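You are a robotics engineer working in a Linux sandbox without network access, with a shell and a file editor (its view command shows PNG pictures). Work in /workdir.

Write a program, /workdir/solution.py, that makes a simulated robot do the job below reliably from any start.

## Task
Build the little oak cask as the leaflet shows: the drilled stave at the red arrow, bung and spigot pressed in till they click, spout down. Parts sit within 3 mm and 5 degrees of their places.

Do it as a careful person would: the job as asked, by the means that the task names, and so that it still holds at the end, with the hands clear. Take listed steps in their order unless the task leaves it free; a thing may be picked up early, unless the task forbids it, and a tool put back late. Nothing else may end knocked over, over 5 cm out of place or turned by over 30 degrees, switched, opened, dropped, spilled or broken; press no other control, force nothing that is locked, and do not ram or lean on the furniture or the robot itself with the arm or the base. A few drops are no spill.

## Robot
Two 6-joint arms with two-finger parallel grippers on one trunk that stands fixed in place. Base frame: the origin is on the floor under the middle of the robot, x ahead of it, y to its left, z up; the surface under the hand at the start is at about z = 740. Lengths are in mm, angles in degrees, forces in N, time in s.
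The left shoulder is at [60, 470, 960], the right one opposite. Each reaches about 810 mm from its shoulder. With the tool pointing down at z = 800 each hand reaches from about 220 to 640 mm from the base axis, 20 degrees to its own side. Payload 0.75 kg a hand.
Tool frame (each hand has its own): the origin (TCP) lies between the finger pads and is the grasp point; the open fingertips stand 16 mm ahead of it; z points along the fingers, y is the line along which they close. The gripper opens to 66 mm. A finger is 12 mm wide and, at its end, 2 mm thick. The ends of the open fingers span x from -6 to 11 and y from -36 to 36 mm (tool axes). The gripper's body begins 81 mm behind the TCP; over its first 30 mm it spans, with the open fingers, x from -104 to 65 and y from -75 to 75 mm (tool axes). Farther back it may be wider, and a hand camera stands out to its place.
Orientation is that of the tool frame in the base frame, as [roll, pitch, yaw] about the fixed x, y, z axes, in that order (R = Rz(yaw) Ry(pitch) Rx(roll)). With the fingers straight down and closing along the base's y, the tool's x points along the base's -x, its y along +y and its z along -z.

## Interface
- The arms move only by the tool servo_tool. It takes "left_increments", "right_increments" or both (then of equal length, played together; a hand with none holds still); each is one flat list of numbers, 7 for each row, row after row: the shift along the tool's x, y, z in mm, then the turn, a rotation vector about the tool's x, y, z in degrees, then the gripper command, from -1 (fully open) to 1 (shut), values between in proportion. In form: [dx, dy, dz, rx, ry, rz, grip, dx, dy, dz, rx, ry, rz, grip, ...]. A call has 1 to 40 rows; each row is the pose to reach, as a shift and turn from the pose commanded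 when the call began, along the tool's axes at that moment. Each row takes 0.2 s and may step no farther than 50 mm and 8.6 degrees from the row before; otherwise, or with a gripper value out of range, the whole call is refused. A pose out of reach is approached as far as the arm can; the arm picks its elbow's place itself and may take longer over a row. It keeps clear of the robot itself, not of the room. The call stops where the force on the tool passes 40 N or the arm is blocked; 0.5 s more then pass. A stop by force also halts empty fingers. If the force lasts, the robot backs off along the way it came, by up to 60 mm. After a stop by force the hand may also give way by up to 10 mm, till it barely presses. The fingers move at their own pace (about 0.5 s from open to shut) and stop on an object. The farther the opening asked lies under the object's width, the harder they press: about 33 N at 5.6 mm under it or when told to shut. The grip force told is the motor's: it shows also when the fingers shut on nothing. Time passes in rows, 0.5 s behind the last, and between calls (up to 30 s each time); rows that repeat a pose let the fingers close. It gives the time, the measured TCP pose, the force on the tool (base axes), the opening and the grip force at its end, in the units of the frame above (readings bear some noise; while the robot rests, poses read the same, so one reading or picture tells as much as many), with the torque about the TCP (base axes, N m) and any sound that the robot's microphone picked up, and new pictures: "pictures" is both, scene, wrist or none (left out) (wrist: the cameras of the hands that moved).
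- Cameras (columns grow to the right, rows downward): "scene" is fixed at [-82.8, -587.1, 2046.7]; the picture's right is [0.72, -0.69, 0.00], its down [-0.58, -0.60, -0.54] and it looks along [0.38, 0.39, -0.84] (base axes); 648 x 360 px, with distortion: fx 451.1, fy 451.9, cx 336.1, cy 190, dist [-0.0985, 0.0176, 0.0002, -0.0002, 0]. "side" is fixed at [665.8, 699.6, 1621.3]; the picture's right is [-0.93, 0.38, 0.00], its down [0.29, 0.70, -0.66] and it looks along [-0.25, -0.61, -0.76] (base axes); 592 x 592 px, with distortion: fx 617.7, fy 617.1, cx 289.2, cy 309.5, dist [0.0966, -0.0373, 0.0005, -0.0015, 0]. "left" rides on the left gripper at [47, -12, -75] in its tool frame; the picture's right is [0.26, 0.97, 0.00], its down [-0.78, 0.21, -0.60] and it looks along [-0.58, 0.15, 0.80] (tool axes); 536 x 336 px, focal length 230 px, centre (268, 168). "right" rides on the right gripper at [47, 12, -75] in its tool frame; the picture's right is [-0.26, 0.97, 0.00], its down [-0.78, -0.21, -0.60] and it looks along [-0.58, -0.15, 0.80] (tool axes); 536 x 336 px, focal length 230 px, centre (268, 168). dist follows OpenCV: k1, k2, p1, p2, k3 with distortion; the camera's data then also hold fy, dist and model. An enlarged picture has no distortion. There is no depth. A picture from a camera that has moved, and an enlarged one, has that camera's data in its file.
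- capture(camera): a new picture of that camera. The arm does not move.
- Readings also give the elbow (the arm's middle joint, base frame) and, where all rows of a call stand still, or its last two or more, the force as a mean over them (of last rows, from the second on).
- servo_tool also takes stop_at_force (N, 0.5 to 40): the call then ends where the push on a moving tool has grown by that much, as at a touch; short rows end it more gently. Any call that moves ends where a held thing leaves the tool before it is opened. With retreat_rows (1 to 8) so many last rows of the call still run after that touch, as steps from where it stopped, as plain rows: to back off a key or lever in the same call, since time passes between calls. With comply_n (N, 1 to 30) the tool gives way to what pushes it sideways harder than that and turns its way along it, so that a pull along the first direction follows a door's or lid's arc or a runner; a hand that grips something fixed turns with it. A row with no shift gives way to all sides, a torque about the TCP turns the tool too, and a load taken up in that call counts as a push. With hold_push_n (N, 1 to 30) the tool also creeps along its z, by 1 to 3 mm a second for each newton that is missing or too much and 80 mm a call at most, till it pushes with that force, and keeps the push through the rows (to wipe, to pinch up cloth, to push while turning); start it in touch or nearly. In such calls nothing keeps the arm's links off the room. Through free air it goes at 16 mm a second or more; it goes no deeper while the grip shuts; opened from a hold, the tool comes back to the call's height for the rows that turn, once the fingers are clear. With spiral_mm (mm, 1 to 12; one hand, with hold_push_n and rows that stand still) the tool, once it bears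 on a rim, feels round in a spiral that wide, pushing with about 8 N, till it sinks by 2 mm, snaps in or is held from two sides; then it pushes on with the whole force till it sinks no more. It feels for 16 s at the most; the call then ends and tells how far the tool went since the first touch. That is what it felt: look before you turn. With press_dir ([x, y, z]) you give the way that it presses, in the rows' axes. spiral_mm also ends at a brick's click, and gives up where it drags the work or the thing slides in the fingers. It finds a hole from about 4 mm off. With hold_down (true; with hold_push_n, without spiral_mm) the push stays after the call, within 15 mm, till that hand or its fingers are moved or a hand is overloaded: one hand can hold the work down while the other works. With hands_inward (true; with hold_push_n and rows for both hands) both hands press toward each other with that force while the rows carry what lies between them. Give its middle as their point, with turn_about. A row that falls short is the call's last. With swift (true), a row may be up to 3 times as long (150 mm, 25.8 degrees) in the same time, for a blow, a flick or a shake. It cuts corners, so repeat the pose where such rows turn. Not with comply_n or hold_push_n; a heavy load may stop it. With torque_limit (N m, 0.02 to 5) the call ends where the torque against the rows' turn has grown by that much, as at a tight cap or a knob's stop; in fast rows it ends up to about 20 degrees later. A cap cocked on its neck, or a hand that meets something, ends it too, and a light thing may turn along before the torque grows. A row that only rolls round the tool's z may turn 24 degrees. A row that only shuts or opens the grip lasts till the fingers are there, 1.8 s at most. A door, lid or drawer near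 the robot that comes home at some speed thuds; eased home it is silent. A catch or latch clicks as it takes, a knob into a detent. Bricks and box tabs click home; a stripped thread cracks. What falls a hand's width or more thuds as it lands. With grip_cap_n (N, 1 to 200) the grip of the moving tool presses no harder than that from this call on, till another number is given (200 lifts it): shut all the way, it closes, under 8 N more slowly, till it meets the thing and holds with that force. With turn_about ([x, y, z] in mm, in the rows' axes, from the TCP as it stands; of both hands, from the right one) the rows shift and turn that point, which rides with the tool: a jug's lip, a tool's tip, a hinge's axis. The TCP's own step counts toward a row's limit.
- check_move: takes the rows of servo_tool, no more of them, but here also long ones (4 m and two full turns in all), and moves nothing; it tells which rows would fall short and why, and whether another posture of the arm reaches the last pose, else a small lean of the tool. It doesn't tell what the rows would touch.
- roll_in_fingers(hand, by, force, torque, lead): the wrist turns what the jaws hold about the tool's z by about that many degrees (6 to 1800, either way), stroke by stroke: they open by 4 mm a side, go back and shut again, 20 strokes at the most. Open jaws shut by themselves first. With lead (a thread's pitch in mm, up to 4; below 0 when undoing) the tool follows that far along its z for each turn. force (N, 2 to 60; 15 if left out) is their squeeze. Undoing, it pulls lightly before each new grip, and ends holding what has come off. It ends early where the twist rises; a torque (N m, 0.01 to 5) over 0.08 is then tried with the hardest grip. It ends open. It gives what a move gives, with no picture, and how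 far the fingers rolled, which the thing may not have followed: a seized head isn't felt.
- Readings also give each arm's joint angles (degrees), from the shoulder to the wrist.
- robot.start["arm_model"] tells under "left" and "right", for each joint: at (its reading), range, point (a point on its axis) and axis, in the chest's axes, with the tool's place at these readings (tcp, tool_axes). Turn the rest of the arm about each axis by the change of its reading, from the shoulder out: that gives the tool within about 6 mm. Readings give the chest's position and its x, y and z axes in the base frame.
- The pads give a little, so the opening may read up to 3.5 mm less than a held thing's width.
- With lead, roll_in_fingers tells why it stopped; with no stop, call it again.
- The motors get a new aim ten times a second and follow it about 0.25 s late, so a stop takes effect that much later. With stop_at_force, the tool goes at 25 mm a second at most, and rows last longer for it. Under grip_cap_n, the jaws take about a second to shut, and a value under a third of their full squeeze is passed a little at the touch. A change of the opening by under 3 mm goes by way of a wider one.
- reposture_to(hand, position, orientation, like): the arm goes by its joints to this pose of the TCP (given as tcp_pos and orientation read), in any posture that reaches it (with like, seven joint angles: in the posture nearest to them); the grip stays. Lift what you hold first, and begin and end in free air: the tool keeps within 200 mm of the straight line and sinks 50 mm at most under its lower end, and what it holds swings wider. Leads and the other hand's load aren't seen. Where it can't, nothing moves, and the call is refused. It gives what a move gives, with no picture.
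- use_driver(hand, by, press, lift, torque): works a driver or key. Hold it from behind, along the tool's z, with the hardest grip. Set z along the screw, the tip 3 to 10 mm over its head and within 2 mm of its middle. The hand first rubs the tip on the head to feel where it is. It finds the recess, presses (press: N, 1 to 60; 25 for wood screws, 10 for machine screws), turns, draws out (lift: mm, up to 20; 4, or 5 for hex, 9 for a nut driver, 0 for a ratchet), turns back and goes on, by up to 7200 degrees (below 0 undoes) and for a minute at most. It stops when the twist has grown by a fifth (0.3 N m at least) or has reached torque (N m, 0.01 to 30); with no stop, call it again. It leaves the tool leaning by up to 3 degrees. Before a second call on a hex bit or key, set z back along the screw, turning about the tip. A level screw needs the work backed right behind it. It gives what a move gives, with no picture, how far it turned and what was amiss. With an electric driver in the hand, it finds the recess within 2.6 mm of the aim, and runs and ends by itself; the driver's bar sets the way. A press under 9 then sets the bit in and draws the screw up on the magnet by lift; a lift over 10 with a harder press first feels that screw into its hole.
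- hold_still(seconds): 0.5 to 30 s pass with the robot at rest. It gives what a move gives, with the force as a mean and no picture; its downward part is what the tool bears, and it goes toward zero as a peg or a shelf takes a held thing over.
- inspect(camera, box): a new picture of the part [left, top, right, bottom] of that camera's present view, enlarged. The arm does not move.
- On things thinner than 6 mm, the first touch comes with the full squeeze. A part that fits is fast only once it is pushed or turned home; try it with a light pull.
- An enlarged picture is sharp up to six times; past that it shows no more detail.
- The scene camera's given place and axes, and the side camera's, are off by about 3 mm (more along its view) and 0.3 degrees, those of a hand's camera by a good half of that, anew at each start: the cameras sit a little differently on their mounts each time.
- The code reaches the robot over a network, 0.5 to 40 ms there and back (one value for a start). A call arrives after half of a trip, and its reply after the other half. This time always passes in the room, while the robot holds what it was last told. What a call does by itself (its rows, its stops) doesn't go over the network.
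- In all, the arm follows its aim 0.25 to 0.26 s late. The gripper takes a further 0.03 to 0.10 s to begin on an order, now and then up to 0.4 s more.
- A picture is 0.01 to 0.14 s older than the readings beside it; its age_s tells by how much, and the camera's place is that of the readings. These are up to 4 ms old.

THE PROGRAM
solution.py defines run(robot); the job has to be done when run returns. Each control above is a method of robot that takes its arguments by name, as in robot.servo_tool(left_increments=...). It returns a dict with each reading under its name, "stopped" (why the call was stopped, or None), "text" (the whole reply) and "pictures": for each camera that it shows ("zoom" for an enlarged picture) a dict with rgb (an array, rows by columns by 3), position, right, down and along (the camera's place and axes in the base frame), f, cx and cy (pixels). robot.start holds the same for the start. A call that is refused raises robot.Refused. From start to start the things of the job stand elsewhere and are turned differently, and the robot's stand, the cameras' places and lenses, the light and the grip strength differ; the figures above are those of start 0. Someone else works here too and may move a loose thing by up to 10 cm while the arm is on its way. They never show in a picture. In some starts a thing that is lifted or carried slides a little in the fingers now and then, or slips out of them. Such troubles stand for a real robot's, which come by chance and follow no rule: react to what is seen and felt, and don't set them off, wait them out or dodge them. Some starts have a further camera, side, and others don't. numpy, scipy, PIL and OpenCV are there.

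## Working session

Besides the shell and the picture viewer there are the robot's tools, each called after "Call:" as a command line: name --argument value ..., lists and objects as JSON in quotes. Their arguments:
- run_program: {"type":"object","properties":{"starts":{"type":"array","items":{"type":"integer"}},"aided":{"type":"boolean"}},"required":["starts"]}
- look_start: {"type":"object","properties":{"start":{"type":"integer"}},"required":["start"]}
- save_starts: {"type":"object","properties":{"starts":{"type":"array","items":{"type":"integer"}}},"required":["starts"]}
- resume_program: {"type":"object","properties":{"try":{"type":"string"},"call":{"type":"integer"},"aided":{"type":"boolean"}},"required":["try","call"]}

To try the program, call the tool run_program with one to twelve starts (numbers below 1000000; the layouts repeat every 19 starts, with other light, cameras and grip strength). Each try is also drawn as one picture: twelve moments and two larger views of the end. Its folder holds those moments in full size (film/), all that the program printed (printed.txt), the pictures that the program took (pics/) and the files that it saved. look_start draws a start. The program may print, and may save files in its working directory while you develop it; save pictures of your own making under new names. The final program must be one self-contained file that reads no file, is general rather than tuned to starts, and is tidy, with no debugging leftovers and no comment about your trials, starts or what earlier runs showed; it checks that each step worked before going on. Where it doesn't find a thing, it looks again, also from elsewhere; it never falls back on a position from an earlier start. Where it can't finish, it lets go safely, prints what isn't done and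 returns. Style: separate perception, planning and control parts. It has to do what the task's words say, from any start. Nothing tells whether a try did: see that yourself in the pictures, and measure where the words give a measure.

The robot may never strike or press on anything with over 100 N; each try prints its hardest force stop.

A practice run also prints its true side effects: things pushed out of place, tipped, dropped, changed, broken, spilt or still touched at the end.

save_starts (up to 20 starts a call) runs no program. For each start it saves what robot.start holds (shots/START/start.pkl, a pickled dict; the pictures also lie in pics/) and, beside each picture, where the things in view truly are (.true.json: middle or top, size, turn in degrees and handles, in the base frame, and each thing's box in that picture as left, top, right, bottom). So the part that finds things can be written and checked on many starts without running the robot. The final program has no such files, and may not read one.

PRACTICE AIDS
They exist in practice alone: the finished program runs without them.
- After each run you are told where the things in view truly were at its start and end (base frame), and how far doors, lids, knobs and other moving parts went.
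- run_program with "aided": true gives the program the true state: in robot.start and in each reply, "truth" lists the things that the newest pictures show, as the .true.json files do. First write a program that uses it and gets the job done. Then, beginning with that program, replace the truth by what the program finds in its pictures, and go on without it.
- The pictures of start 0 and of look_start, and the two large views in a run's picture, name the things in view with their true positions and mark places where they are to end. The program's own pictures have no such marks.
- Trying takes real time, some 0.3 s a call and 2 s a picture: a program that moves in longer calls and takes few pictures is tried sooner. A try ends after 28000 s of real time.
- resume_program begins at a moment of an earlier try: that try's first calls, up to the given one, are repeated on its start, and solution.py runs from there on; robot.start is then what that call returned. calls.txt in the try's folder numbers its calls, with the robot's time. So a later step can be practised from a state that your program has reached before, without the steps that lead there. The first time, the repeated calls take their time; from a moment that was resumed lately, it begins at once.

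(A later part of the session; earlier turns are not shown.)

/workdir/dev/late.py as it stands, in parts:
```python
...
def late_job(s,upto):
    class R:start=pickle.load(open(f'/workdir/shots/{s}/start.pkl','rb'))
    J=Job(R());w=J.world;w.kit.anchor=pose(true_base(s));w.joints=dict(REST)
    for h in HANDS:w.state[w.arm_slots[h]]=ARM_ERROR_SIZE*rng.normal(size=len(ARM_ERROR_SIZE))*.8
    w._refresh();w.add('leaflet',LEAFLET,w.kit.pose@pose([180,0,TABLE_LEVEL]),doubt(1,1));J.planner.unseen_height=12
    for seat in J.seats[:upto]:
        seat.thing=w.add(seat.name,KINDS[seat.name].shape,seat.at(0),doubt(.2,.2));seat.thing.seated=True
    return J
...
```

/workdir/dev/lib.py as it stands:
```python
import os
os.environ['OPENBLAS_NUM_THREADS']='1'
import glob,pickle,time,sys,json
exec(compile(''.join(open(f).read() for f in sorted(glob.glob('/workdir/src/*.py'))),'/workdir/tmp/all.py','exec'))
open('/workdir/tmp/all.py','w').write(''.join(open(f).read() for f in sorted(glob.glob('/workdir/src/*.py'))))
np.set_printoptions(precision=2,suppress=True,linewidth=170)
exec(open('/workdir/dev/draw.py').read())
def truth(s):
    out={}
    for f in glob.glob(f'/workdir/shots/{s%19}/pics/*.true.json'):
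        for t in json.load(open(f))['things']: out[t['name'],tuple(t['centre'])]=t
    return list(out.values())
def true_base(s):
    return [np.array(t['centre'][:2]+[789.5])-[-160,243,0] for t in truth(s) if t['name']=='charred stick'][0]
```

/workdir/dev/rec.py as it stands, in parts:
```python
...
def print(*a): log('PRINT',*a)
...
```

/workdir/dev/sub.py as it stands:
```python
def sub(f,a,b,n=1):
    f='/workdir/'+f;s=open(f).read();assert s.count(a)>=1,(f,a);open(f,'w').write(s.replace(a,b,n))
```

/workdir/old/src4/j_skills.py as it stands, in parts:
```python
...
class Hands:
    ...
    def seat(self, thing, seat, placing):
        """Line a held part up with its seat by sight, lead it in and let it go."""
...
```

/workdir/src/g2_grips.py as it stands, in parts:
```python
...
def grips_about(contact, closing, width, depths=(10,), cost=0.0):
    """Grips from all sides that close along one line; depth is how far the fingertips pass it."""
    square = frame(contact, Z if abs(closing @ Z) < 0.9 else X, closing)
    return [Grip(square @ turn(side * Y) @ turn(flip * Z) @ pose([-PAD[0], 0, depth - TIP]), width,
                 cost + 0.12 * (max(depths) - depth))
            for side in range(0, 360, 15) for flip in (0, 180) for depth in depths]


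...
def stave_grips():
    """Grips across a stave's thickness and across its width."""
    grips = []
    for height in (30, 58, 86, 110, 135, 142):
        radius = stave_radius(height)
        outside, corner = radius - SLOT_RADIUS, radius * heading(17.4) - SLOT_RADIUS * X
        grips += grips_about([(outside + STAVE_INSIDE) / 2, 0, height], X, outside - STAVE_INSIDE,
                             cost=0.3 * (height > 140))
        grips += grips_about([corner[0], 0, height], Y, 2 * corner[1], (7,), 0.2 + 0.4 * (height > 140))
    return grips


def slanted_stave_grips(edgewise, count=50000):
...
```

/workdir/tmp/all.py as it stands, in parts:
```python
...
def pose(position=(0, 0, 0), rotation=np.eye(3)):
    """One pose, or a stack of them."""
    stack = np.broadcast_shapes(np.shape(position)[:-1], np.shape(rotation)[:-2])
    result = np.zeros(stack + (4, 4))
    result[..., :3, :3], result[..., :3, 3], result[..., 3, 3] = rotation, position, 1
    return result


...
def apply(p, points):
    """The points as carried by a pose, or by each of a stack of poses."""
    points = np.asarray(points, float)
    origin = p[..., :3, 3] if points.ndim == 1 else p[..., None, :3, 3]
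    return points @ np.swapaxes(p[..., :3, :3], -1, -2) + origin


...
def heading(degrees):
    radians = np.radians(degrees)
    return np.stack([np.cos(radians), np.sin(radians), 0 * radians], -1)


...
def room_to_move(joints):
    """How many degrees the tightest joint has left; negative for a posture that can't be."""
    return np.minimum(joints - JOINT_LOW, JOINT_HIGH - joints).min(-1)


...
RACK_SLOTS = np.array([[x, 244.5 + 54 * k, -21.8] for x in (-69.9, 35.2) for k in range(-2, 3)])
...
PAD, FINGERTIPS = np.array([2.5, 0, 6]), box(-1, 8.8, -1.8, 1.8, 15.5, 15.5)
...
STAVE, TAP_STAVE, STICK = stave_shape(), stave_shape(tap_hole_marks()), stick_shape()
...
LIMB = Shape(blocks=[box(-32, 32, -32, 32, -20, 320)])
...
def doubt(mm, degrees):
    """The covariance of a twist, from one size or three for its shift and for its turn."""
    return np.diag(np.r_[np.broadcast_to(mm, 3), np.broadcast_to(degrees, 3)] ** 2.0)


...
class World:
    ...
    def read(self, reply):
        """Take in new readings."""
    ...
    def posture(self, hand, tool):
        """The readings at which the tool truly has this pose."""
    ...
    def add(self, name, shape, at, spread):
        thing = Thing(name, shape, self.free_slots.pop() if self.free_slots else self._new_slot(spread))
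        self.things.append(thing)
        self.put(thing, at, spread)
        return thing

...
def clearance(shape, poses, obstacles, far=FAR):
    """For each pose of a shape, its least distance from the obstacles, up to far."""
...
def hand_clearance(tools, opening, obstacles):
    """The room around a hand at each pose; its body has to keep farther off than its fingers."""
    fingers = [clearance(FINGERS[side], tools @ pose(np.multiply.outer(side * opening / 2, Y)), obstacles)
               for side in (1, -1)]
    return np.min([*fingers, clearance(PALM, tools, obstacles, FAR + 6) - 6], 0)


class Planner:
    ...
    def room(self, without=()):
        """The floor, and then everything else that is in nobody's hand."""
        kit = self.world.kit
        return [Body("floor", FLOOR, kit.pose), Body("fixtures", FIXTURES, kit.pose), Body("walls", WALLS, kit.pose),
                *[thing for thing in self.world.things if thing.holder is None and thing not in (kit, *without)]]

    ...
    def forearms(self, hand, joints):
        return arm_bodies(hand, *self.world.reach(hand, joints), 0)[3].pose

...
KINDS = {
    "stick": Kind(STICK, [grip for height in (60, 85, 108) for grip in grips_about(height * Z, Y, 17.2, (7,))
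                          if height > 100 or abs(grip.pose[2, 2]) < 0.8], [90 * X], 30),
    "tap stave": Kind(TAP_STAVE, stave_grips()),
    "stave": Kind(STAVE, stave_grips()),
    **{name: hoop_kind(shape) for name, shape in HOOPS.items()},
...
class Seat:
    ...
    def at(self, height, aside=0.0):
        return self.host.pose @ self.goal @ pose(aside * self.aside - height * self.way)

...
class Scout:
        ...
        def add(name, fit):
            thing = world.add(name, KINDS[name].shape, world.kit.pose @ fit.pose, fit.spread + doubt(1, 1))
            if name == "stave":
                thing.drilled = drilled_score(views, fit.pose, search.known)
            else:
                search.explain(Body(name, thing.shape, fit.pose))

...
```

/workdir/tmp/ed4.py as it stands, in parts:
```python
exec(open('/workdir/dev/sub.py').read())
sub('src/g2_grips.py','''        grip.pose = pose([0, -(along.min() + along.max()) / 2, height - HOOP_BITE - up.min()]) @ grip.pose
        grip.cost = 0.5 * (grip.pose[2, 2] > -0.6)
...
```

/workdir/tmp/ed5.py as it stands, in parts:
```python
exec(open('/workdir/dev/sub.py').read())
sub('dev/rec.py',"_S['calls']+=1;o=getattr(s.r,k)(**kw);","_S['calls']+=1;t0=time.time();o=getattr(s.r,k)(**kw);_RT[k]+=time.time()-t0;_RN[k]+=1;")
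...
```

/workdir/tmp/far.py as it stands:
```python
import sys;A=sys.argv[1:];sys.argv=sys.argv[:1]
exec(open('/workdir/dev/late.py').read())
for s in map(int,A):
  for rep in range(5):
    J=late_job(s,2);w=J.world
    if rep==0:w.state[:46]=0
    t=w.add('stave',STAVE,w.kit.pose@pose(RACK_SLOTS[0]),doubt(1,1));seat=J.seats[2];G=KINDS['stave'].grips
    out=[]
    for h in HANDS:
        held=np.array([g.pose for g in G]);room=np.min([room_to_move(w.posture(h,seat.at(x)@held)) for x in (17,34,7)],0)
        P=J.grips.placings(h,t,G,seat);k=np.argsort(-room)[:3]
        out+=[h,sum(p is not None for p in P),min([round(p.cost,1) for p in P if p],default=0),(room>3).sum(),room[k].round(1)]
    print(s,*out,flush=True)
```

```bash
cd /workdir && cat > tmp/far2.py <<'E'
import sys;A=sys.argv[1:];sys.argv=sys.argv[:1]
exec(open('/workdir/dev/late.py').read())
for s,h in ((14,'right'),(1,'left')):
    J=late_job(s,2);w=J.world;w.state[:46]=0
    t=w.add('stave',STAVE,w.kit.pose@pose(RACK_SLOTS[0]),doubt(1,1));seat=J.seats[2];G=KINDS['stave'].grips
    held=np.array([g.pose for g in G]);Q=[w.posture(h,seat.at(x)@held) for x in (17,34,7)];room=np.min([room_to_move(q) for q in Q],0)
    obs=J.planner.room([t])
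    for k in np.argsort(-room)[:24]:
        g=G[k];cl=[(o.name[:5],round(min(hand_clearance((seat.at(x)@g.pose)[None],g.width,[o])[0] for x in (0,17,34)),1)) for o in obs]
        print(s,round(room[k],1),'w%.0f'%g.width,apply(g.pose,PAD).round(),'z',g.pose[:3,2].round(2),'x',g.pose[:3,0].round(2),Q[0][k].round(),[c for c in cl if c[1]<8],'fore',clearance(LIMB,J.planner.forearms(h,Q[2][k:k+1]),obs).round())
E
timeout 100 python tmp/far2.py
```

```text
14 8.3 w33 [ -3.   0. 143.] z [ 0.97  0.   -0.26] x [-0.26  0.   -0.97] [ 51.  57.  46. -81.  50.  95.] [('tap s', np.float64(-11.7))] fore [25.]
14 8.2 w33 [ -3.   0. 143.] z [ 0.97  0.   -0.26] x [0.26 0.   0.97] [ 51.  57.  47. -82.  50. -84.] [('tap s', np.float64(-11.5))] fore [25.]
14 7.8 w33 [ -3.   0. 136.] z [ 0.97  0.   -0.26] x [-0.26  0.   -0.97] [ 51.  57.  47. -82.  50.  96.] [('tap s', np.float64(-12.0))] fore [25.]
14 7.6 w33 [ -3.   0. 136.] z [ 0.97  0.   -0.26] x [0.26 0.   0.97] [ 51.  58.  47. -83.  50. -83.] [('tap s', np.float64(-11.7))] fore [25.]
14 5.0 w34 [ -1.   0. 111.] z [ 0.97  0.   -0.26] x [-0.26  0.   -0.97] [ 51.  60.  46. -84.  49.  99.] [('tap s', np.float64(-12.0))] fore [25.]
14 4.8 w34 [ -1.   0. 111.] z [ 0.97  0.   -0.26] x [0.26 0.   0.97] [ 51.  60.  47. -85.  49. -80.] [('tap s', np.float64(-9.2))] fore [25.]
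14 4.6 w33 [ -3.   0. 142.] z [1. 0. 0.] x [ 0.  0. -1.] [  52.   60.   50. -105.   55.  115.] [('stick', np.float64(6.9)), ('tap s', np.float64(-12.0))] fore [25.]
14 4.3 w34 [ -0.   0. 111.] z [ 0.87  0.   -0.5 ] x [0.5  0.   0.87] [  50.   61.   35.  -57.   52. -106.] [('tap s', np.float64(-8.8))] fore [25.]
14 4.1 w33 [ -3.   0. 142.] z [1. 0. 0.] x [-0.  0.  1.] [  52.   61.   50. -106.   55.  -64.] [('tap s', np.float64(-13.1))] fore [25.]
14 3.8 w33 [ -3.   0. 135.] z [1. 0. 0.] x [ 0.  0. -1.] [  52.   61.   50. -106.   55.  116.] [('stick', np.float64(6.9)), ('tap s', np.float64(-12.0))] fore [25.]
14 3.3 w33 [ -3.   0. 135.] z [1. 0. 0.] x [-0.  0.  1.] [  52.   62.   50. -106.   55.  -63.] [('tap s', np.float64(-13.1))] fore [25.]
14 3.2 w33 [ -3.   0. 136.] z [ 0.87  0.   -0.5 ] x [0.5  0.   0.87] [  50.   59.   34.  -55.   54. -110.] [('tap s', np.float64(-7.7))] fore [25.]
14 3.2 w34 [ -0.   0. 112.] z [ 0.87  0.   -0.5 ] x [-0.5   0.   -0.87] [ 50.  62.  33. -56.  53.  72.] [('tap s', np.float64(-12.3))] fore [25.]
14 2.7 w34 [-0.  0. 87.] z [ 0.87  0.   -0.5 ] x [0.5  0.   0.87] [  50.   63.   37.  -59.   51. -103.] [('tap s', np.float64(-10.7))] fore [25.]
14 2.5 w34 [-1.  0. 87.] z [ 0.97  0.   -0.26] x [-0.26  0.   -0.97] [ 51.  62.  46. -86.  49. 102.] [('tap s', np.float64(-12.8))] fore [25.]
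14 2.3 w34 [-0.  0. 88.] z [ 0.87  0.   -0.5 ] x [-0.5   0.   -0.87] [ 50.  63.  35. -58.  51.  75.] [('tap s', np.float64(-12.9))] fore [25.]
14 2.2 w34 [-1.  0. 87.] z [ 0.97  0.   -0.26] x [0.26 0.   0.97] [ 51.  63.  47. -87.  49. -77.] [('fixtu', np.float64(2.5)), ('tap s', np.float64(-9.6))] fore [25.]
14 1.8 w33 [ -3.   0. 144.] z [ 0.87  0.   -0.5 ] x [0.5  0.   0.87] [  50.   59.   33.  -54.   55. -111.] [('tap s', np.float64(-1.7))] fore [25.]
14 0.5 w33 [ -3.   0. 136.] z [ 0.87  0.   -0.5 ] x [-0.5   0.   -0.87] [ 50.  60.  32. -54.  55.  69.] [('tap s', np.float64(-11.6))] fore [25.]
14 0.4 w34 [ -1.   0. 110.] z [1. 0. 0.] x [ 0.  0. -1.] [  52.   64.   49. -107.   55.  118.] [('stick', np.float64(4.4)), ('tap s', np.float64(-12.4))] fore [25.]
14 -0.2 w34 [ -1.   0. 110.] z [1. 0. 0.] x [-0.  0.  1.] [  52.   65.   48. -107.   55.  -61.] [('fixtu', np.float64(-11.0)), ('tap s', np.float64(-13.2))] fore [25.]
14 -0.5 w36 [ 2.  0. 60.] z [ 0.87  0.   -0.5 ] x [0.5  0.   0.87] [  50.   66.   36.  -61.   49. -100.] [('stick', np.float64(0.2)), ('tap s', np.float64(-12.7))] fore [25.]
14 -0.8 w36 [ 2.  0. 60.] z [ 0.87  0.   -0.5 ] x [-0.5   0.   -0.87] [ 49.  66.  35. -60.  50.  78.] [('stick', np.float64(-1.2)), ('tap s', np.float64(-13.5))] fore [25.]
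14 -1.2 w33 [ -3.   0. 144.] z [ 0.87  0.   -0.5 ] x [-0.5   0.   -0.87] [ 50.  60.  31. -53.  56.  68.] [('tap s', np.float64(-11.5))] fore [25.]
1 10.6 w33 [ -3.   0. 143.] z [ 0.97  0.   -0.26] x [-0.26  0.   -0.97] [-51.  55.  51.  83.  49. -98.] [('tap s', np.float64(-11.7))] fore [25.]
1 10.4 w33 [ -3.   0. 143.] z [ 0.97  0.   -0.26] x [0.26 0.   0.97] [-51.  55.  52.  84.  49.  81.] [('tap s', np.float64(-11.5))] fore [25.]
1 10.0 w33 [ -3.   0. 136.] z [ 0.97  0.   -0.26] x [-0.26  0.   -0.97] [-51.  55.  51.  84.  49. -99.] [('tap s', np.float64(-12.0))] fore [25.]
1 9.8 w33 [ -3.   0. 136.] z [ 0.97  0.   -0.26] x [0.26 0.   0.97] [-51.  55.  52.  85.  49.  80.] [('tap s', np.float64(-11.7))] fore [25.]
1 9.4 w33 [ -3.   0. 136.] z [ 0.87  0.   -0.5 ] x [0.5  0.   0.87] [-49.  56.  40.  57.  52. 107.] [('tap s', np.float64(-7.7))] fore [25.]
1 9.2 w33 [ -3.   0. 144.] z [ 0.87  0.   -0.5 ] x [0.5  0.   0.87] [-49.  56.  40.  56.  53. 108.] [('tap s', np.float64(-1.7))] fore [25.]
1 8.2 w33 [ -3.   0. 136.] z [ 0.87  0.   -0.5 ] x [-0.5   0.   -0.87] [-49.  57.  39.  56.  52. -72.] [('tap s', np.float64(-11.6))] fore [25.]
1 7.3 w34 [ -0.   0. 111.] z [ 0.87  0.   -0.5 ] x [0.5  0.   0.87] [-49.  58.  41.  59.  50. 104.] [('tap s', np.float64(-8.8))] fore [25.]
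1 7.3 w34 [ -1.   0. 111.] z [ 0.97  0.   -0.26] x [-0.26  0.   -0.97] [ -51.   58.   51.   86.   48. -102.] [('tap s', np.float64(-12.0))] fore [25.]
1 7.1 w33 [ -3.   0. 144.] z [ 0.87  0.   -0.5 ] x [-0.5   0.   -0.87] [-49.  56.  38.  55.  53. -71.] [('tap s', np.float64(-11.5))] fore [25.]
1 7.0 w34 [ -0.   0. 112.] z [ 0.87  0.   -0.5 ] x [-0.5   0.   -0.87] [-49.  58.  40.  58.  51. -75.] [('tap s', np.float64(-12.3))] fore [25.]
1 7.0 w34 [ -1.   0. 111.] z [ 0.97  0.   -0.26] x [0.26 0.   0.97] [-51.  58.  51.  87.  48.  77.] [('tap s', np.float64(-9.2))] fore [25.]
1 6.7 w33 [ -3.   0. 142.] z [1. 0. 0.] x [ 0.  0. -1.] [ -51.   58.   54.  107.   55. -118.] [('stick', np.float64(6.9)), ('tap s', np.float64(-12.0))] fore [25.]
1 6.1 w33 [ -3.   0. 142.] z [1. 0. 0.] x [-0.  0.  1.] [-51.  59.  54. 107.  55.  61.] [('tap s', np.float64(-13.1))] fore [25.]
1 5.9 w33 [ -3.   0. 135.] z [1. 0. 0.] x [ 0.  0. -1.] [ -51.   59.   54.  108.   55. -119.] [('stick', np.float64(6.9)), ('tap s', np.float64(-12.0))] fore [25.]
1 5.5 w34 [-0.  0. 87.] z [ 0.87  0.   -0.5 ] x [0.5  0.   0.87] [-49.  60.  43.  61.  49. 100.] [('tap s', np.float64(-10.7))] fore [25.]
1 5.3 w33 [ -3.   0. 135.] z [1. 0. 0.] x [-0.  0.  1.] [-51.  60.  54. 108.  55.  61.] [('tap s', np.float64(-13.1))] fore [25.]
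1 5.3 w34 [-0.  0. 88.] z [ 0.87  0.   -0.5 ] x [-0.5   0.   -0.87] [-49.  60.  41.  60.  49. -78.] [('tap s', np.float64(-12.9))] fore [25.]
1 4.8 w34 [-1.  0. 87.] z [ 0.97  0.   -0.26] x [-0.26  0.   -0.97] [ -51.   60.   51.   88.   48. -105.] [('tap s', np.float64(-12.8))] fore [25.]
1 4.5 w34 [-1.  0. 87.] z [ 0.97  0.   -0.26] x [0.26 0.   0.97] [-51.  60.  51.  89.  48.  74.] [('fixtu', np.float64(2.5)), ('tap s', np.float64(-9.6))] fore [25.]
1 2.5 w34 [ -1.   0. 110.] z [1. 0. 0.] x [ 0.  0. -1.] [ -51.   62.   53.  109.   55. -121.] [('stick', np.float64(4.4)), ('tap s', np.float64(-12.4))] fore [25.]
1 2.4 w36 [ 2.  0. 60.] z [ 0.87  0.   -0.5 ] x [0.5  0.   0.87] [-49.  63.  42.  63.  47.  97.] [('stick', np.float64(0.2)), ('tap s', np.float64(-12.7))] fore [25.]
1 2.2 w36 [ 2.  0. 60.] z [ 0.87  0.   -0.5 ] x [-0.5   0.   -0.87] [-49.  63.  41.  62.  48. -81.] [('stick', np.float64(-1.2)), ('tap s', np.float64(-13.5))] fore [25.]
1 1.9 w34 [ -1.   0. 110.] z [1. 0. 0.] x [-0.  0.  1.] [-51.  63.  53. 109.  56.  58.] [('fixtu', np.float64(-11.0)), ('tap s', np.float64(-13.2))] fore [25.]
```

```bash
cd /workdir && python - <<'E'
exec(open('/workdir/dev/sub.py').read())
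sub('src/g2_grips.py','''    """Grips across a stave's thickness and across its width."""''','''    """Grips across a stave's thickness and across its width; near its top, also with a pad flat on a bevel."""''')
sub('src/g2_grips.py','''0.2 + 0.4 * (height > 140))
    return grips''','''0.2 + 0.4 * (height > 140))
        for side in (1, -1) * (height > 130):
            grips += grips_about([-3.6, 1.1 * side, height], heading(90 - 17.4 * side), 31.3, (9,), 1 + 0.4 * (height > 140))
    return grips''')
E
timeout 100 python tmp/far.py 14 1
```

```text
14 left 1 4.0 12 [11.5 11.4 10.9] right 1 3.7 29 [18.4 18.4 18.2]
14 left 1 4.7 11 [14.  13.9 13.4] right 1 3.7 31 [19.6 19.5 19.4]
14 left 1 4.0 12 [11.8 11.7 11.2] right 1 3.7 32 [18.9 18.3 18.3]
14 left 1 4.1 12 [11.7 11.6 11.1] right 1 3.7 26 [18.2 18.  17.9]
14 left 1 4.5 11 [11.5 11.4 10.9] right 4 2.0 39 [16.5 16.2 16. ]
1 left 5 1.9 40 [19.9 19.6 19.4] right 0 0 8 [9.3 9.3 8.8]
1 left 4 2.2 37 [18.6 18.3 18.2] right 0 0 8 [11.  10.9 10.4]
1 left 4 2.2 38 [19.3 18.8 18.8] right 1 4.7 11 [9.7 9.6 9.1]
1 left 4 2.2 38 [17.9 17.4 17.3] right 1 5.1 10 [10.1 10.   9.5]
1 left 4 2.0 39 [17.6 17.1 17. ] right 0 0 8 [9.2 9.1 8.6]
```

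```bash
cd /workdir && ls && ls src dev runs | head -120 && wc -l src/*.py && cat dev/mk.sh
```

```text
dev
old
pics
runs
shots
solution.py
src
start0
tmp
dev:
arms.py
base.py
cfg.json
cheat.pkl
ck.py
draw.py
fake.py
gt.py
gt0.pkl
gt1.pkl
gt13.pkl
gt14.pkl
gt15.pkl
gt16.pkl
gt2.pkl
gt3.pkl
gt4.pkl
gt6.pkl
gt7.pkl
gt9.pkl
ins.py
kin.py
kin0.py
kitparams.py
last.sh
late.py
lg.sh
lib.py
meas.py
mem.sh
mk.sh
mock.py
mont.py
ortho.py
prof.py
rec.py
shapefit.py
show.py
sub.py

runs:
002_start0
003_start0
004_start0
005_start0
006_start0
007_start0
007_start17
008_start0
009_start0
009_start1
009_start2
009_start3
009_start4
009_start5
010_start13
010_start3
011_start0
011_start1
011_start14
011_start15
011_start16
011_start2
011_start4
011_start6
011_start7
011_start9
012_start1
012_start4
013_start0
014_start0
015_start0
016_start0
017_start0
017_start1
017_start2
017_start3
018_start0
018_start1
018_start3
018_start9
019_start0
019_start1
019_start2
019_start3
019_start4
019_start6
020_start0
021_start0
021_start13
021_start14
021_start17
021_start2
021_start3
021_start4
021_start7

src:
a_geom.py
b_arm.py
c_kit.py
d_vision.py
e_world.py
f_find.py
g1_plan.py
g2_grips.py
h_control.py
i_eyes.py
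j_skills.py
k_job.py
   296 src/a_geom.py
    75 src/b_arm.py
   137 src/c_kit.py
   222 src/d_vision.py
   217 src/e_world.py
   259 src/f_find.py
   174 src/g1_plan.py
   529 src/g2_grips.py
   247 src/h_control.py
   324 src/i_eyes.py
   289 src/j_skills.py
   239 src/k_job.py
  3008 total
#!/bin/bash
cd /workdir; echo "${1:-{\}}" > dev/cfg.json; cat src/*.py dev/rec.py > solution.py; python -c "import ast;ast.parse(open('solution.py').read())"; cat dev/cfg.json
```

```bash
cd /workdir && (timeout 500 python -u dev/mock.py 14 0 > tmp/mock14.txt 2>&1 &) ; (timeout 500 python -u dev/mock.py 15 0 > tmp/mock15.txt 2>&1 &) ; cat src/k_job.py src/j_skills.py
```

```text
# ======================================================================================
# The job, in the leaflet's order.
# ======================================================================================

STAVE_ORDER = (TAP_SLOT, 0, 36, -36, 72, -72, 108, -108, 144, -144)
MOST_MOVES, MOST_SETBACKS = 40, 12


def cask_seats(kit):
    """The seats of the parts that stand in the base, and of those that go on after them."""
    top = pose(BASE_TOP * Z)
    standing = [Seat("stick", kit, top @ pose(-15 * Z), -Z, 0 * Z, 15)]
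    standing += [Seat("tap stave" if slot == TAP_SLOT else "stave", kit, top @ turn(slot * Z) @ pose(SLOT_RADIUS * X),
                      -Z, -TENON_LENGTH * Z, TENON_LENGTH, (0, 4, 7), (0, 5, 10), 14 * X * (k > 1))
                 for k, slot in enumerate(STAVE_ORDER)]
    later = []
    for name, (_, _, ledge) in zip(HOOPS, STAVE_STEPS):
        drop = STAVE_HEIGHT - ledge - 0.7
        later.append(Seat(name, kit, top @ pose((ledge + 0.7) * Z), -Z, 0 * Z, drop, tuple(drop - np.array([14, 11, 8, 6, 4.5])),
                          tuple(np.linspace(0, drop, round(drop / 7) + 1)), has_play=True))
    lid = Seat("lid", kit, top @ pose(STAVE_HEIGHT * Z), -Z, -8 * Z, 8, has_play=True)
    bung = Seat("bung", kit, pose(23 * Z), -Z, -15 * Z, 15, perches=(0, 5, 10), on=lid, needs_click=True)
    spigot = Seat("spigot", kit, standing[1].goal @ pose(TAP_HOLE) @ turn(180 * Z), X, 13 * X, 13,
                  perches=(0, 4, 8), needs_click=True)
    return standing, [*later, lid, bung, spigot]


class Job:
    def __init__(self, robot):
        self.robot, self.world = robot, World(robot.start)
        self.planner = Planner(self.world)
        self.grips = GripPlanner(self.planner)
        self.touches = TouchPlanner(self.grips)
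        self.mover = Mover(robot, self.planner)
        self.eyes = Eyes(self.mover)
        self.scout, self.hands = Scout(self.eyes), Hands(self.eyes)
        self.stages = cask_seats(self.world.kit)
        self.seats = [seat for stage in self.stages for seat in stage]
        self.tally, self.shunned = Counter(), []

    def last_grips(self, thing, seat):
        """The grips that can seat a part; after setbacks their costs are stirred, so that others get their turn."""
        stir = 0.4 * min(self.tally["setbacks"], 5)
        return [replace(grip, cost=grip.cost + stir * self.planner.random.random())
                for grip in self.grips.ways_to_seat(thing, seat)]

    def choose(self, loose, lasts, most):
        """The part to take next: the highest free one, unless it is awkward to grip. None if none can be."""
        rated = {}
        for pinned, thing in sorted(((self.grips.is_pinned(thing), thing) for thing in loose),
                                    key=lambda entry: (entry[0], -entry[1].centre[2])):
            ways = self.grips.ways_to_take(thing, lasts, self.shunned, most)
            if ways:
                rated[thing] = min(grip.cost for grip in ways) + 3 * pinned
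                if rated[thing] < 1.3:
                    break
        return min(rated, key=rated.get, default=None)

    def loose_parts(self, name):
        """The loose parts of a name; those that aren't known are looked for first."""
        def known():
            return [thing for thing in self.world.named(name) if not thing.seated]

        if name == "tap stave" and not known():
            self.scout.find_tap_stave()
        if not known():
            self.scout.seek(name)
        elif name == "stave" and self.scout.lacking(name) and len(known()) % 3 == 0:
            self.scout.take_stock(USUAL_ZONES[name], [name], 6)
        if not known():
            raise Setback(f"no {name} is to be seen")
        return known()

    def fetch(self, seat):
        """Take up a part for a seat; one that is stuck in the seat comes first, and one that is home stays."""
        loose = self.loose_parts(seat.name)
        loose = [thing for thing in loose if norm(thing.centre - apply(seat.at(0), thing.shape.centre)) < 30] or loose
        if seat.is_home(loose[0].pose):
            seat.thing = loose[0]
            return
        lasts = self.last_grips(loose[0], seat)
        if not lasts:
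            raise Setback(f"no hand can reach the place of the {seat.name}")
        for most in (2400, 20000):
            thing = self.choose(loose, lasts, most)
            if thing:
                break
        else:
            return self.dislodge(loose[self.tally["drags"] % len(loose)])
        self.check_on(thing)
        plan = self.grips.chain(thing, self.grips.ways_to_take(thing, lasts, self.shunned, most), lasts)
        if not plan:
            return self.dislodge(thing)
        self.shunned.append(thing.pose @ plan[1].pose)
        self.tally["passes"] = 0
        self.hands.take(thing, plan[1])

    def check_on(self, thing):
        """Make sure that a loose part still lies where and as it did."""
        self.world.loosen(thing, doubt(1.5, 1.5))
        views = first_finds(self.eyes.studies(thing, hand_near(thing.centre), spots_on(thing)), 1)
        if not views:
            raise Lost(thing)
        self.eyes.check_ends(thing, views)

    def dislodge(self, thing):
        """Drag a part that can't be gripped where it lies."""
        self.tally["drags"] += 1
        self.check_on(thing)
        touch = self.touches.drag(thing)
        if not touch:
            raise Setback(f"the {thing.name} can be neither gripped nor dragged")
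        self.hands.push(thing, touch, -Z, (5,))
        self.check_on(thing)

    def deliver(self, thing, seat):
        """Seat a held part, or else pass it to a better grip, or else lay it down."""
        grip, passes = self.hands.grip_on(thing), self.tally["passes"]
        placing = self.grips.placings(grip.hand, thing, [grip], seat, 1.5 if passes < 2 else 3)[0]
        if placing and self.tally["insertions"] < 3:
            self.tally["insertions"] += 1
            if Insertion(self.eyes, thing, seat, placing).run():
                return
            self.tally["setbacks"] += 1
        self.tally["insertions"] = 0
        plan = self.grips.chain(thing, [grip], self.last_grips(thing, seat)) if passes < 5 else None
        if plan:
            self.tally["passes"] += 1
            return self.hands.pass_on(thing, *plan[2:])
        self.lay_down(thing)

    def lay_down(self, thing):
        tool = self.touches.resting_place(thing)
        if tool is None:
            raise Setback(f"no place to lay the {thing.name} down")
        self.hands.lay_down(thing, tool)

    def settle(self, seat):
        """Check a part that has been let go. If it isn't home, press on it; if that doesn't help, take it anew."""
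        thing, presses = seat.thing, self.tally["presses"]
        if seat.has_clicked:
            self.world.put(thing, seat.at(0), doubt(1, 1))
            return self.world.count_as_seated(thing)
        self.eyes.examine(seat)
        lacks_click = seat.needs_click and presses < 3
        if seat.is_home(thing.pose, min(0.3 * presses, 0.9)) and not lacks_click:
            if "stave" in thing.name:
                self.world.put(thing, seat.at(0), doubt(0.2, 0.2))
            return self.world.count_as_seated(thing)
        short = seat.miss(thing.pose)[0]
        if thing.name not in HOOPS and (presses % 4 == 3 or (short < 1 and not lacks_click)):
            seat.thing = None
        self.tally["presses"] += 1
        if seat.thing:
            points = pressing_points(thing, seat)
            shifts = np.tile(np.clip(short, 0, 8) * seat.inward, (len(points), 1))
            touch = self.touches.touch(thing, points, seat.inward, shifts)
            if not touch:
                raise Setback(f"no hand can press on the {thing.name}")
            forces = CLICKING_FORCES if seat.needs_click else SEATING_FORCES[:presses + 1]
            seat.has_clicked = self.hands.push(thing, touch, seat.inward, forces) and seat.needs_click

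    def advance(self, seat):
        """Bring a seat's part one move nearer to it. Returns whether the seat is filled."""
        held = [thing for thing in self.world.things if thing.holder]
        self.planner.unseen_height = 50 if any(map(self.scout.lacking, KINDS)) else 12
        if held:
            self.deliver(held[0], seat)
        elif seat.thing in self.world.things:
            self.settle(seat)
        else:
            self.fetch(seat)
        return seat.is_filled

    def recover(self, thing):
        """Find a part again that was lost sight of."""
        if thing.holder:
            self.world.loosen(thing, AFTER_A_CARRY)
            self.tally["doubts"] += 1
            if self.tally["doubts"] % 3 and self.eyes.find_in_hand(thing):
                return
            self.lay_down(thing)
        for seat in self.seats:
            if seat.thing is thing:
                seat.thing = None
        self.scout.seek_around(thing)

    def persist(self, move, *arguments):
        """Repeat a move, through setbacks, till it reports success. Returns whether it did."""
        self.tally, self.shunned, lost = Counter(), [], None
        for _ in range(MOST_MOVES):
            try:
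                if lost:
                    thing, lost = lost, None
                    self.recover(thing)
                if move(*arguments):
                    return True
            except (Setback, self.robot.Refused) as setback:
                print(f"Setback: {setback}.")
                lost = getattr(setback, "thing", None)
                self.tally["setbacks"] += 1
                if self.tally["setbacks"] > MOST_SETBACKS:
                    break
        return False

    def review(self, stage):
        """Look over the parts of a stage that can come loose, but for the stick, which the staves hide."""
        for seat in self.eyes.review([seat for seat in stage if seat.name != "stick" and not seat.has_clicked]):
            self.world.count_as_seated(seat.thing, False)
        return True

    def prepare(self):
        return self.persist(self.scout.get_bearings) and self.persist(self.scout.survey)

    def assemble(self):
        """Fill the seats in their order; after each stage, look it over and mend what has come loose."""
        def fill(stage):
            return all(seat.is_filled or self.persist(self.advance, seat) for seat in stage)

        return all(fill(stage) and self.persist(self.review, stage) and fill(stage) for stage in self.stages)

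    def withdraw(self):
        """Lay down what is held, and bring both arms clear."""
        for thing in [thing for thing in self.world.things if thing.holder]:
            self.lay_down(thing)
        for hand in HANDS:
            self.mover.park(hand)
        return True


def run(robot):
    job = Job(robot)
    if job.prepare():
        job.assemble()
    job.persist(job.withdraw)
    undone = [seat.name for seat in job.seats if not seat.is_filled]
    print("Not in place: " + ", ".join(undone) + "." if undone else "The cask is built.")


# ======================================================================================
# Control: taking a part up, passing it on, seating it, pressing on it and laying it down.
# ======================================================================================

IN_A_NEW_GRIP = doubt([2.5, 1.2, 2.5], 4.5)
AFTER_A_CARRY = doubt([1.2, 0.4, 1.2], [1, 2, 1])
AFTER_A_TOUCH = doubt([0.3, 0.15, 0.3], [0.3, 0.6, 0.3])
SEATING_FORCES, CLICKING_FORCES = (5, 9, 13), (7, 11, 15, 20, 25, 31)
MOST_FORCE = 28
MOST_PECKS = 24


class Hands:
    def __init__(self, eyes):
        self.eyes, self.mover, self.world = eyes, eyes.mover, eyes.world

    def grip_on(self, thing):
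        """The grip by which a part is held now."""
        hand = thing.holder
        return Grip(inv(thing.pose) @ self.world.tool(hand), self.world.opening[hand] + 1.5, hand=hand)

    def _close_on(self, thing, grip):
        """Come to a grip from a stand-off, looking on the way, and shut the fingers; deeper if they fell short."""
        hand, world, mover = grip.hand, self.world, self.mover

        def tool_at(distance):
            tool = thing.pose @ grip.pose
            return pose(distance * (-tool[:3, 2] if grip.way_out is None else grip.way_out)) @ tool

        if not thing.holder:
            mover.make_room(hand, tool_at(STAND_OFF), tool_at(0))
        mover.go_to(hand, tool_at(STAND_OFF), FULL_OPENING)
        planned = tool_at(0)
        world.loosen(thing, doubt(1.5, 1.5))
        if thing not in self.eyes.look(hand, [thing], sure=AS_EXPECTED)[1]:
            raise Lost(thing) if thing.holder else Setback(f"the {thing.name} isn't to be seen")
        if not thing.holder and np.any(np.array(gap(planned, tool_at(0))) > (5, 6)):
            raise Setback(f"the {thing.name} has shifted")
        mover.slide(hand, tool_at(22), opening=grip.opening)
        self.eyes.look(hand, [thing])
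        if gap(tool_at(22), world.tool(hand))[0] > 2.5:
            mover.land(hand, tool_at(40), tool_at(22))
        mover.slide(hand, tool_at(0), pace=8, in_touch=True)
        width = mover.grip(hand, SHUT)
        if grip.family < 0 and 26 < width < grip.width - 2.1:
            mover.grip(hand, grip.opening)
            mover.slide(hand, tool_at(0) @ pose(2.5 * Z), pace=3, in_touch=True)
            width = mover.grip(hand, SHUT)
        if not min(grip.width - 5, 5) < width < max(grip.width + 5, 42 * (grip.family < 0)):
            self._let_go_of(grip, tool_at(STAND_OFF))
            raise Lost(thing, "wasn't gripped as planned")

    def _let_go_of(self, grip, stand_off):
        self.mover.ease(grip.hand)
        self.mover.grip(grip.hand, max(grip.opening, self.world.opening[grip.hand] + 6))
        self.mover.back_off(grip.hand, (stand_off - self.world.tool(grip.hand))[:3, 3])

    def take(self, thing, grip):
        hand, world = grip.hand, self.world
        self._close_on(thing, grip)
        start = world.tool(hand)
        askew = np.abs(grip.pose[:3, 1]).max() < 0.999 and grip.family < 0
        world.put(thing, thing.pose, IN_A_NEW_GRIP + askew * doubt(2, 8), hand)
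        self.mover.back_off(hand, 30 * Z)
        if (world.tool(hand) - start)[2, 3] < 20 and self.mover.force(hand) < 14:
            self.mover.back_off(hand, 32 * Z)
        if (world.tool(hand) - start)[2, 3] < 16:
            self.mover.slide(hand, start, pace=6, in_touch=True)
            world.put(thing, thing.pose, doubt(3, 3))
            self._let_go_of(grip, pose(STAND_OFF * grip.way_out) @ start)
            raise Lost(thing, "doesn't come up")
        if not self.eyes.find_in_hand(thing):
            raise Lost(thing)

    def pass_on(self, thing, taker, meeting):
        """Give a part from the hand that holds it to the other."""
        giver, world, mover = thing.holder, self.world, self.mover
        tool = meeting @ inv(thing.pose) @ world.tool(giver)
        mover.make_room(giver, tool)
        mover.go_to(giver, tool)
        world.loosen(thing, AFTER_A_CARRY)
        if thing not in self.eyes.look(giver, [thing], sure=AS_EXPECTED)[1] and not self.eyes.find_in_hand(thing):
            raise Lost(thing)
        self._close_on(thing, replace(taker, opening=min(taker.width + 18, FULL_OPENING)))
        world.put(thing, thing.pose, IN_A_NEW_GRIP, taker.hand)
        mover.grip(giver, world.opening[giver] + 16)
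        mover.back_off(giver, -STAND_OFF * world.tool(giver)[:3, 2])
        if thing in self.eyes.look(giver, [thing], sure=CLEARLY)[1]:
            self.eyes.look(taker.hand, [thing])
        elif not self.eyes.find_in_hand(thing):
            raise Lost(thing)

    def lay_down(self, thing, tool):
        """Lower a held part till the tool has this pose, and let it go."""
        hand, world, mover = thing.holder, self.world, self.mover
        mover.make_room(hand, tool)
        mover.go_to(hand, pose(50 * Z) @ tool)
        mover.slide(hand, tool, pace=6, in_touch=True)
        mover.grip(hand, world.opening[hand] + 14)
        world.put(thing, thing.pose, doubt(4, 6))
        mover.back_off(hand, STAND_OFF * unit(Z / 2 - tool[:3, 2]))

    def push(self, thing, touch, way, forces):
        """Press on a part with shut fingertips, harder and harder, and move them on. Returns whether it clicked."""
        hand, world, mover = touch.hand, self.world, self.mover

        def tool_at(distance, back=0.0):
            return pose(-distance * way) @ thing.pose @ touch.pose @ pose(-back * Z)

        mover.make_room(hand, tool_at(14, STAND_OFF), tool_at(0))
        mover.go_to(hand, tool_at(14, STAND_OFF), FULL_OPENING)
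        self.eyes.look(hand, [thing])
        mover.grip(hand, SHUT)
        mover.slide(hand, tool_at(14))
        self.eyes.look(hand)
        mover.land(hand, tool_at(14), tool_at(3))
        point, shift, clicks = apply(thing.pose, touch.point), thing.pose[:3, :3] @ touch.shift, mover.clicks
        mover.lean(hand, tool_at(0), point, forces[0] * way)
        sideways = 3 * unit(shift - way * (shift @ way)) * (angle(shift, way) > 45)
        for force in forces:
            if mover.clicks > clicks or mover.force(hand) > MOST_FORCE or not mover.lean(
                    hand, pose(shift) @ tool_at(0), point, force * way + sideways):
                break
        mover.ease(hand)
        mover.back_off(hand, -14 * way)
        mover.back_off(hand, -STAND_OFF * world.tool(hand)[:3, 2])
        world.put(thing, pose(0.7 * shift) @ thing.pose, doubt(1 + norm(shift) / 5, 1 + norm(shift) / 4))
        return mover.clicks > clicks


class Insertion:
    """Brings a held part into its seat: by sight up to the mouth, and from there by touch."""

    def __init__(self, eyes, thing, seat, placing):
        self.eyes, self.mover, self.world, self.random = eyes, eyes.mover, eyes.world, eyes.planner.random
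        self.thing, self.seat, self.placing, self.hand = thing, seat, placing, thing.holder
        self.hosts = [seat.host] if seat.on else []
        self.studies, self.clicks_before = iter(()), self.mover.clicks

    def run(self):
        """Returns whether the part went in and has been let go."""
        self.line_up()
        if not self.enter() or (self.seat.needs_click and not self.press_home()):
            self.mover.slide(self.hand, self.tool_at(self.seat.engage + 20, 1))
            return False
        if not self.seat.needs_click and not self.seat.has_play:
            self.ease_home()
        self.seat.has_clicked = self.has_clicked
        self.let_go()
        return True

    @property
    def has_clicked(self):
        return self.seat.needs_click and self.mover.clicks > self.clicks_before

    def tool_at(self, height, aside=0.0):
        return self.seat.at(height, aside) @ self.placing.spin @ inv(self.thing.pose) @ self.world.tool(self.hand)

    @property
    def tip(self):
        return apply(self.thing.pose, self.seat.tip)

    @property
    def spots(self):
        return np.vstack([spots_on(self.thing, self.tip), spots_on(self.thing, most=6)])

    def watch(self):
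        """Measure the part; if no camera finds it, allow that it has slid, and then look from elsewhere."""
        if self.eyes.watch(self.thing, self.seat, self.spots, self.hosts):
            return True
        self.world.loosen(self.thing, AFTER_A_CARRY)
        return self.eyes.watch(self.thing, self.seat, self.spots, self.hosts) or bool(first_finds(self.studies, 1))

    def height(self):
        """How far the part is short of its seat; a wide part, at its hindmost side."""
        short, _, slant = self.seat.miss(self.thing.pose)
        return short + self.seat.has_play * 50 * np.sin(np.radians(slant))

    def height_after_touch(self):
        self.world.jog(self.hand)
        self.world.loosen(self.thing, AFTER_A_TOUCH)
        self.watch()
        return self.height()

    def line_up(self):
        """Hold the part before its seat, and measure it there with the other hand's camera."""
        thing, seat, hand, world = self.thing, self.seat, self.hand, self.world
        start, end = self.tool_at(seat.engage + 20, 1), self.tool_at(self.placing.short)
        later = (self.tool_at(seat.engage + 13), end, pose(STAND_OFF * self.placing.way_out) @ end)
        self.mover.make_room(hand, start, *later)
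        self.mover.go_to(hand, start)
        world.loosen(thing, AFTER_A_CARRY)
        avoid = [body.grown(ARM_MARGIN / 2) for tool in later
                 for body in arm_bodies(hand, *world.reach(hand, world.posture(hand, tool)), self.placing.opening)]
        at_mouth = apply(seat.at(seat.engage + 4) @ self.placing.spin @ inv(thing.pose), spots_on(thing, self.tip, 25, 8))
        self.studies = self.eyes.studies(thing, OTHER[hand], np.vstack([self.spots, at_mouth]), self.hosts, avoid)
        views = first_finds(self.studies, 2)
        if not views and not self.watch():
            raise Lost(thing)
        if self.eyes.check_ends(thing, views):
            raise Setback(f"the {thing.name} is the other way round")
        if np.any(np.array(gap(start, self.tool_at(seat.engage + 20, 1))) > (9, 6)):
            raise Setback(f"the {thing.name} has slid in the fingers")

    def stray(self, attempt):
        """Where to aim beside the hole: against the way that a blocked tip skids, and more at random each time."""
        inward = self.seat.inward
        skid = self.mover.give(self.hand, self.tip, -inward) @ self.mover.slopes(self.hand, self.tip)
        skid = (skid - inward * (skid @ inward)) / abs(skid @ inward)
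        dither = np.cross(inward, self.random.normal(size=3)) * min(0.12 * attempt, 1.1)
        return 0 * X if self.seat.has_play and attempt < 6 else dither - skid / max(norm(skid), 0.7)

    def hover(self, stray):
        """Come to rest just before the mouth, near enough to its line."""
        engage = self.seat.engage
        for _ in range(4):
            self.mover.land(self.hand, self.tool_at(engage + 13, 0.15), pose(stray) @ self.tool_at(engage + 3.5))
            if not self.watch():
                raise Lost(self.thing)
            if self.seat.miss(pose(-stray) @ self.thing.pose)[1] < 2:
                return

    def enter(self):
        """Peck at the hole till the part is in; one that has play must be centred as well. Returns whether it is."""
        seat, hand, mover = self.seat, self.hand, self.mover
        bottom = self.placing.short or -1.5
        depth = bottom if seat.has_play else max(seat.engage - 6, bottom)
        inside, blocked = seat.engage - min(3, (seat.engage - depth) / 3), 0
        for attempt in range(MOST_PECKS):
            stray = self.stray(attempt)
            self.hover(stray)
            mover.slide(hand, pose(stray) @ self.tool_at(depth), pace=3, in_touch=True)
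            reached = seat.miss(self.thing.pose)[0]
            if reached < seat.engage - 1:
                if not seat.has_play:
                    mover.lean(hand, self.tool_at(depth), self.tip, 3 * seat.inward)
                is_in = self.has_clicked or self.height_after_touch() < inside
                if is_in and (not seat.has_play or seat.miss(self.thing.pose)[1] < 1.3 + attempt / 5):
                    return True
            mover.slide(hand, self.tool_at(seat.engage + 6), pace=6, in_touch=True)
            self.world.loosen(self.thing, AFTER_A_TOUCH)
            blocked += reached > seat.engage + 2
            if blocked > 4:
                break
            if attempt % 4 == 3:
                next(self.studies, None)
        return False

    def is_in_line(self):
        """Whether the tip is where the hole would keep it."""
        short, aside, _ = self.seat.miss(self.thing.pose)
        return -4 < short < self.seat.engage - 2 and aside < 4

    def lean(self, force):
        """Push the part toward the place where it is let go. Returns whether more force may be tried."""
        has_run = self.mover.lean(self.hand, self.tool_at(self.placing.short), self.tip, force * self.seat.inward)
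        if self.has_clicked:
            return False
        self.height_after_touch()
        return has_run and self.is_in_line() and self.mover.force(self.hand) < MOST_FORCE

    def ease_home(self):
        """Lean on a loose part only while it sinks: what is left, it drops when it is let go."""
        for force in (0, *SEATING_FORCES[:2])[not self.placing.short:]:
            before = self.height()
            if before < self.placing.short + 1.5 or not self.lean(force) or (force and self.height() > before - 0.7):
                break

    def press_home(self):
        """Lean harder and harder till the part clicks. Returns whether it would stay if it were let go."""
        for force in CLICKING_FORCES:
            if self.has_clicked or not self.lean(force):
                break
        if self.has_clicked or (self.is_in_line() and self.height() < self.seat.engage / 2):
            return True
        self.mover.ease(self.hand)
        self.mover.back_off(self.hand, -(self.seat.engage + 6 - self.height()) * self.seat.inward)
        return False

    def let_go(self):
        hand, world, mover = self.hand, self.world, self.mover
        if not self.seat.has_play:
            mover.ease(hand)
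        mover.grip(hand, self.placing.opening)
        world.put(self.thing, self.seat.at(0) @ self.placing.spin, doubt(2, 2))
        self.seat.thing = self.thing
        mover.back_off(hand, STAND_OFF * self.placing.way_out)
```

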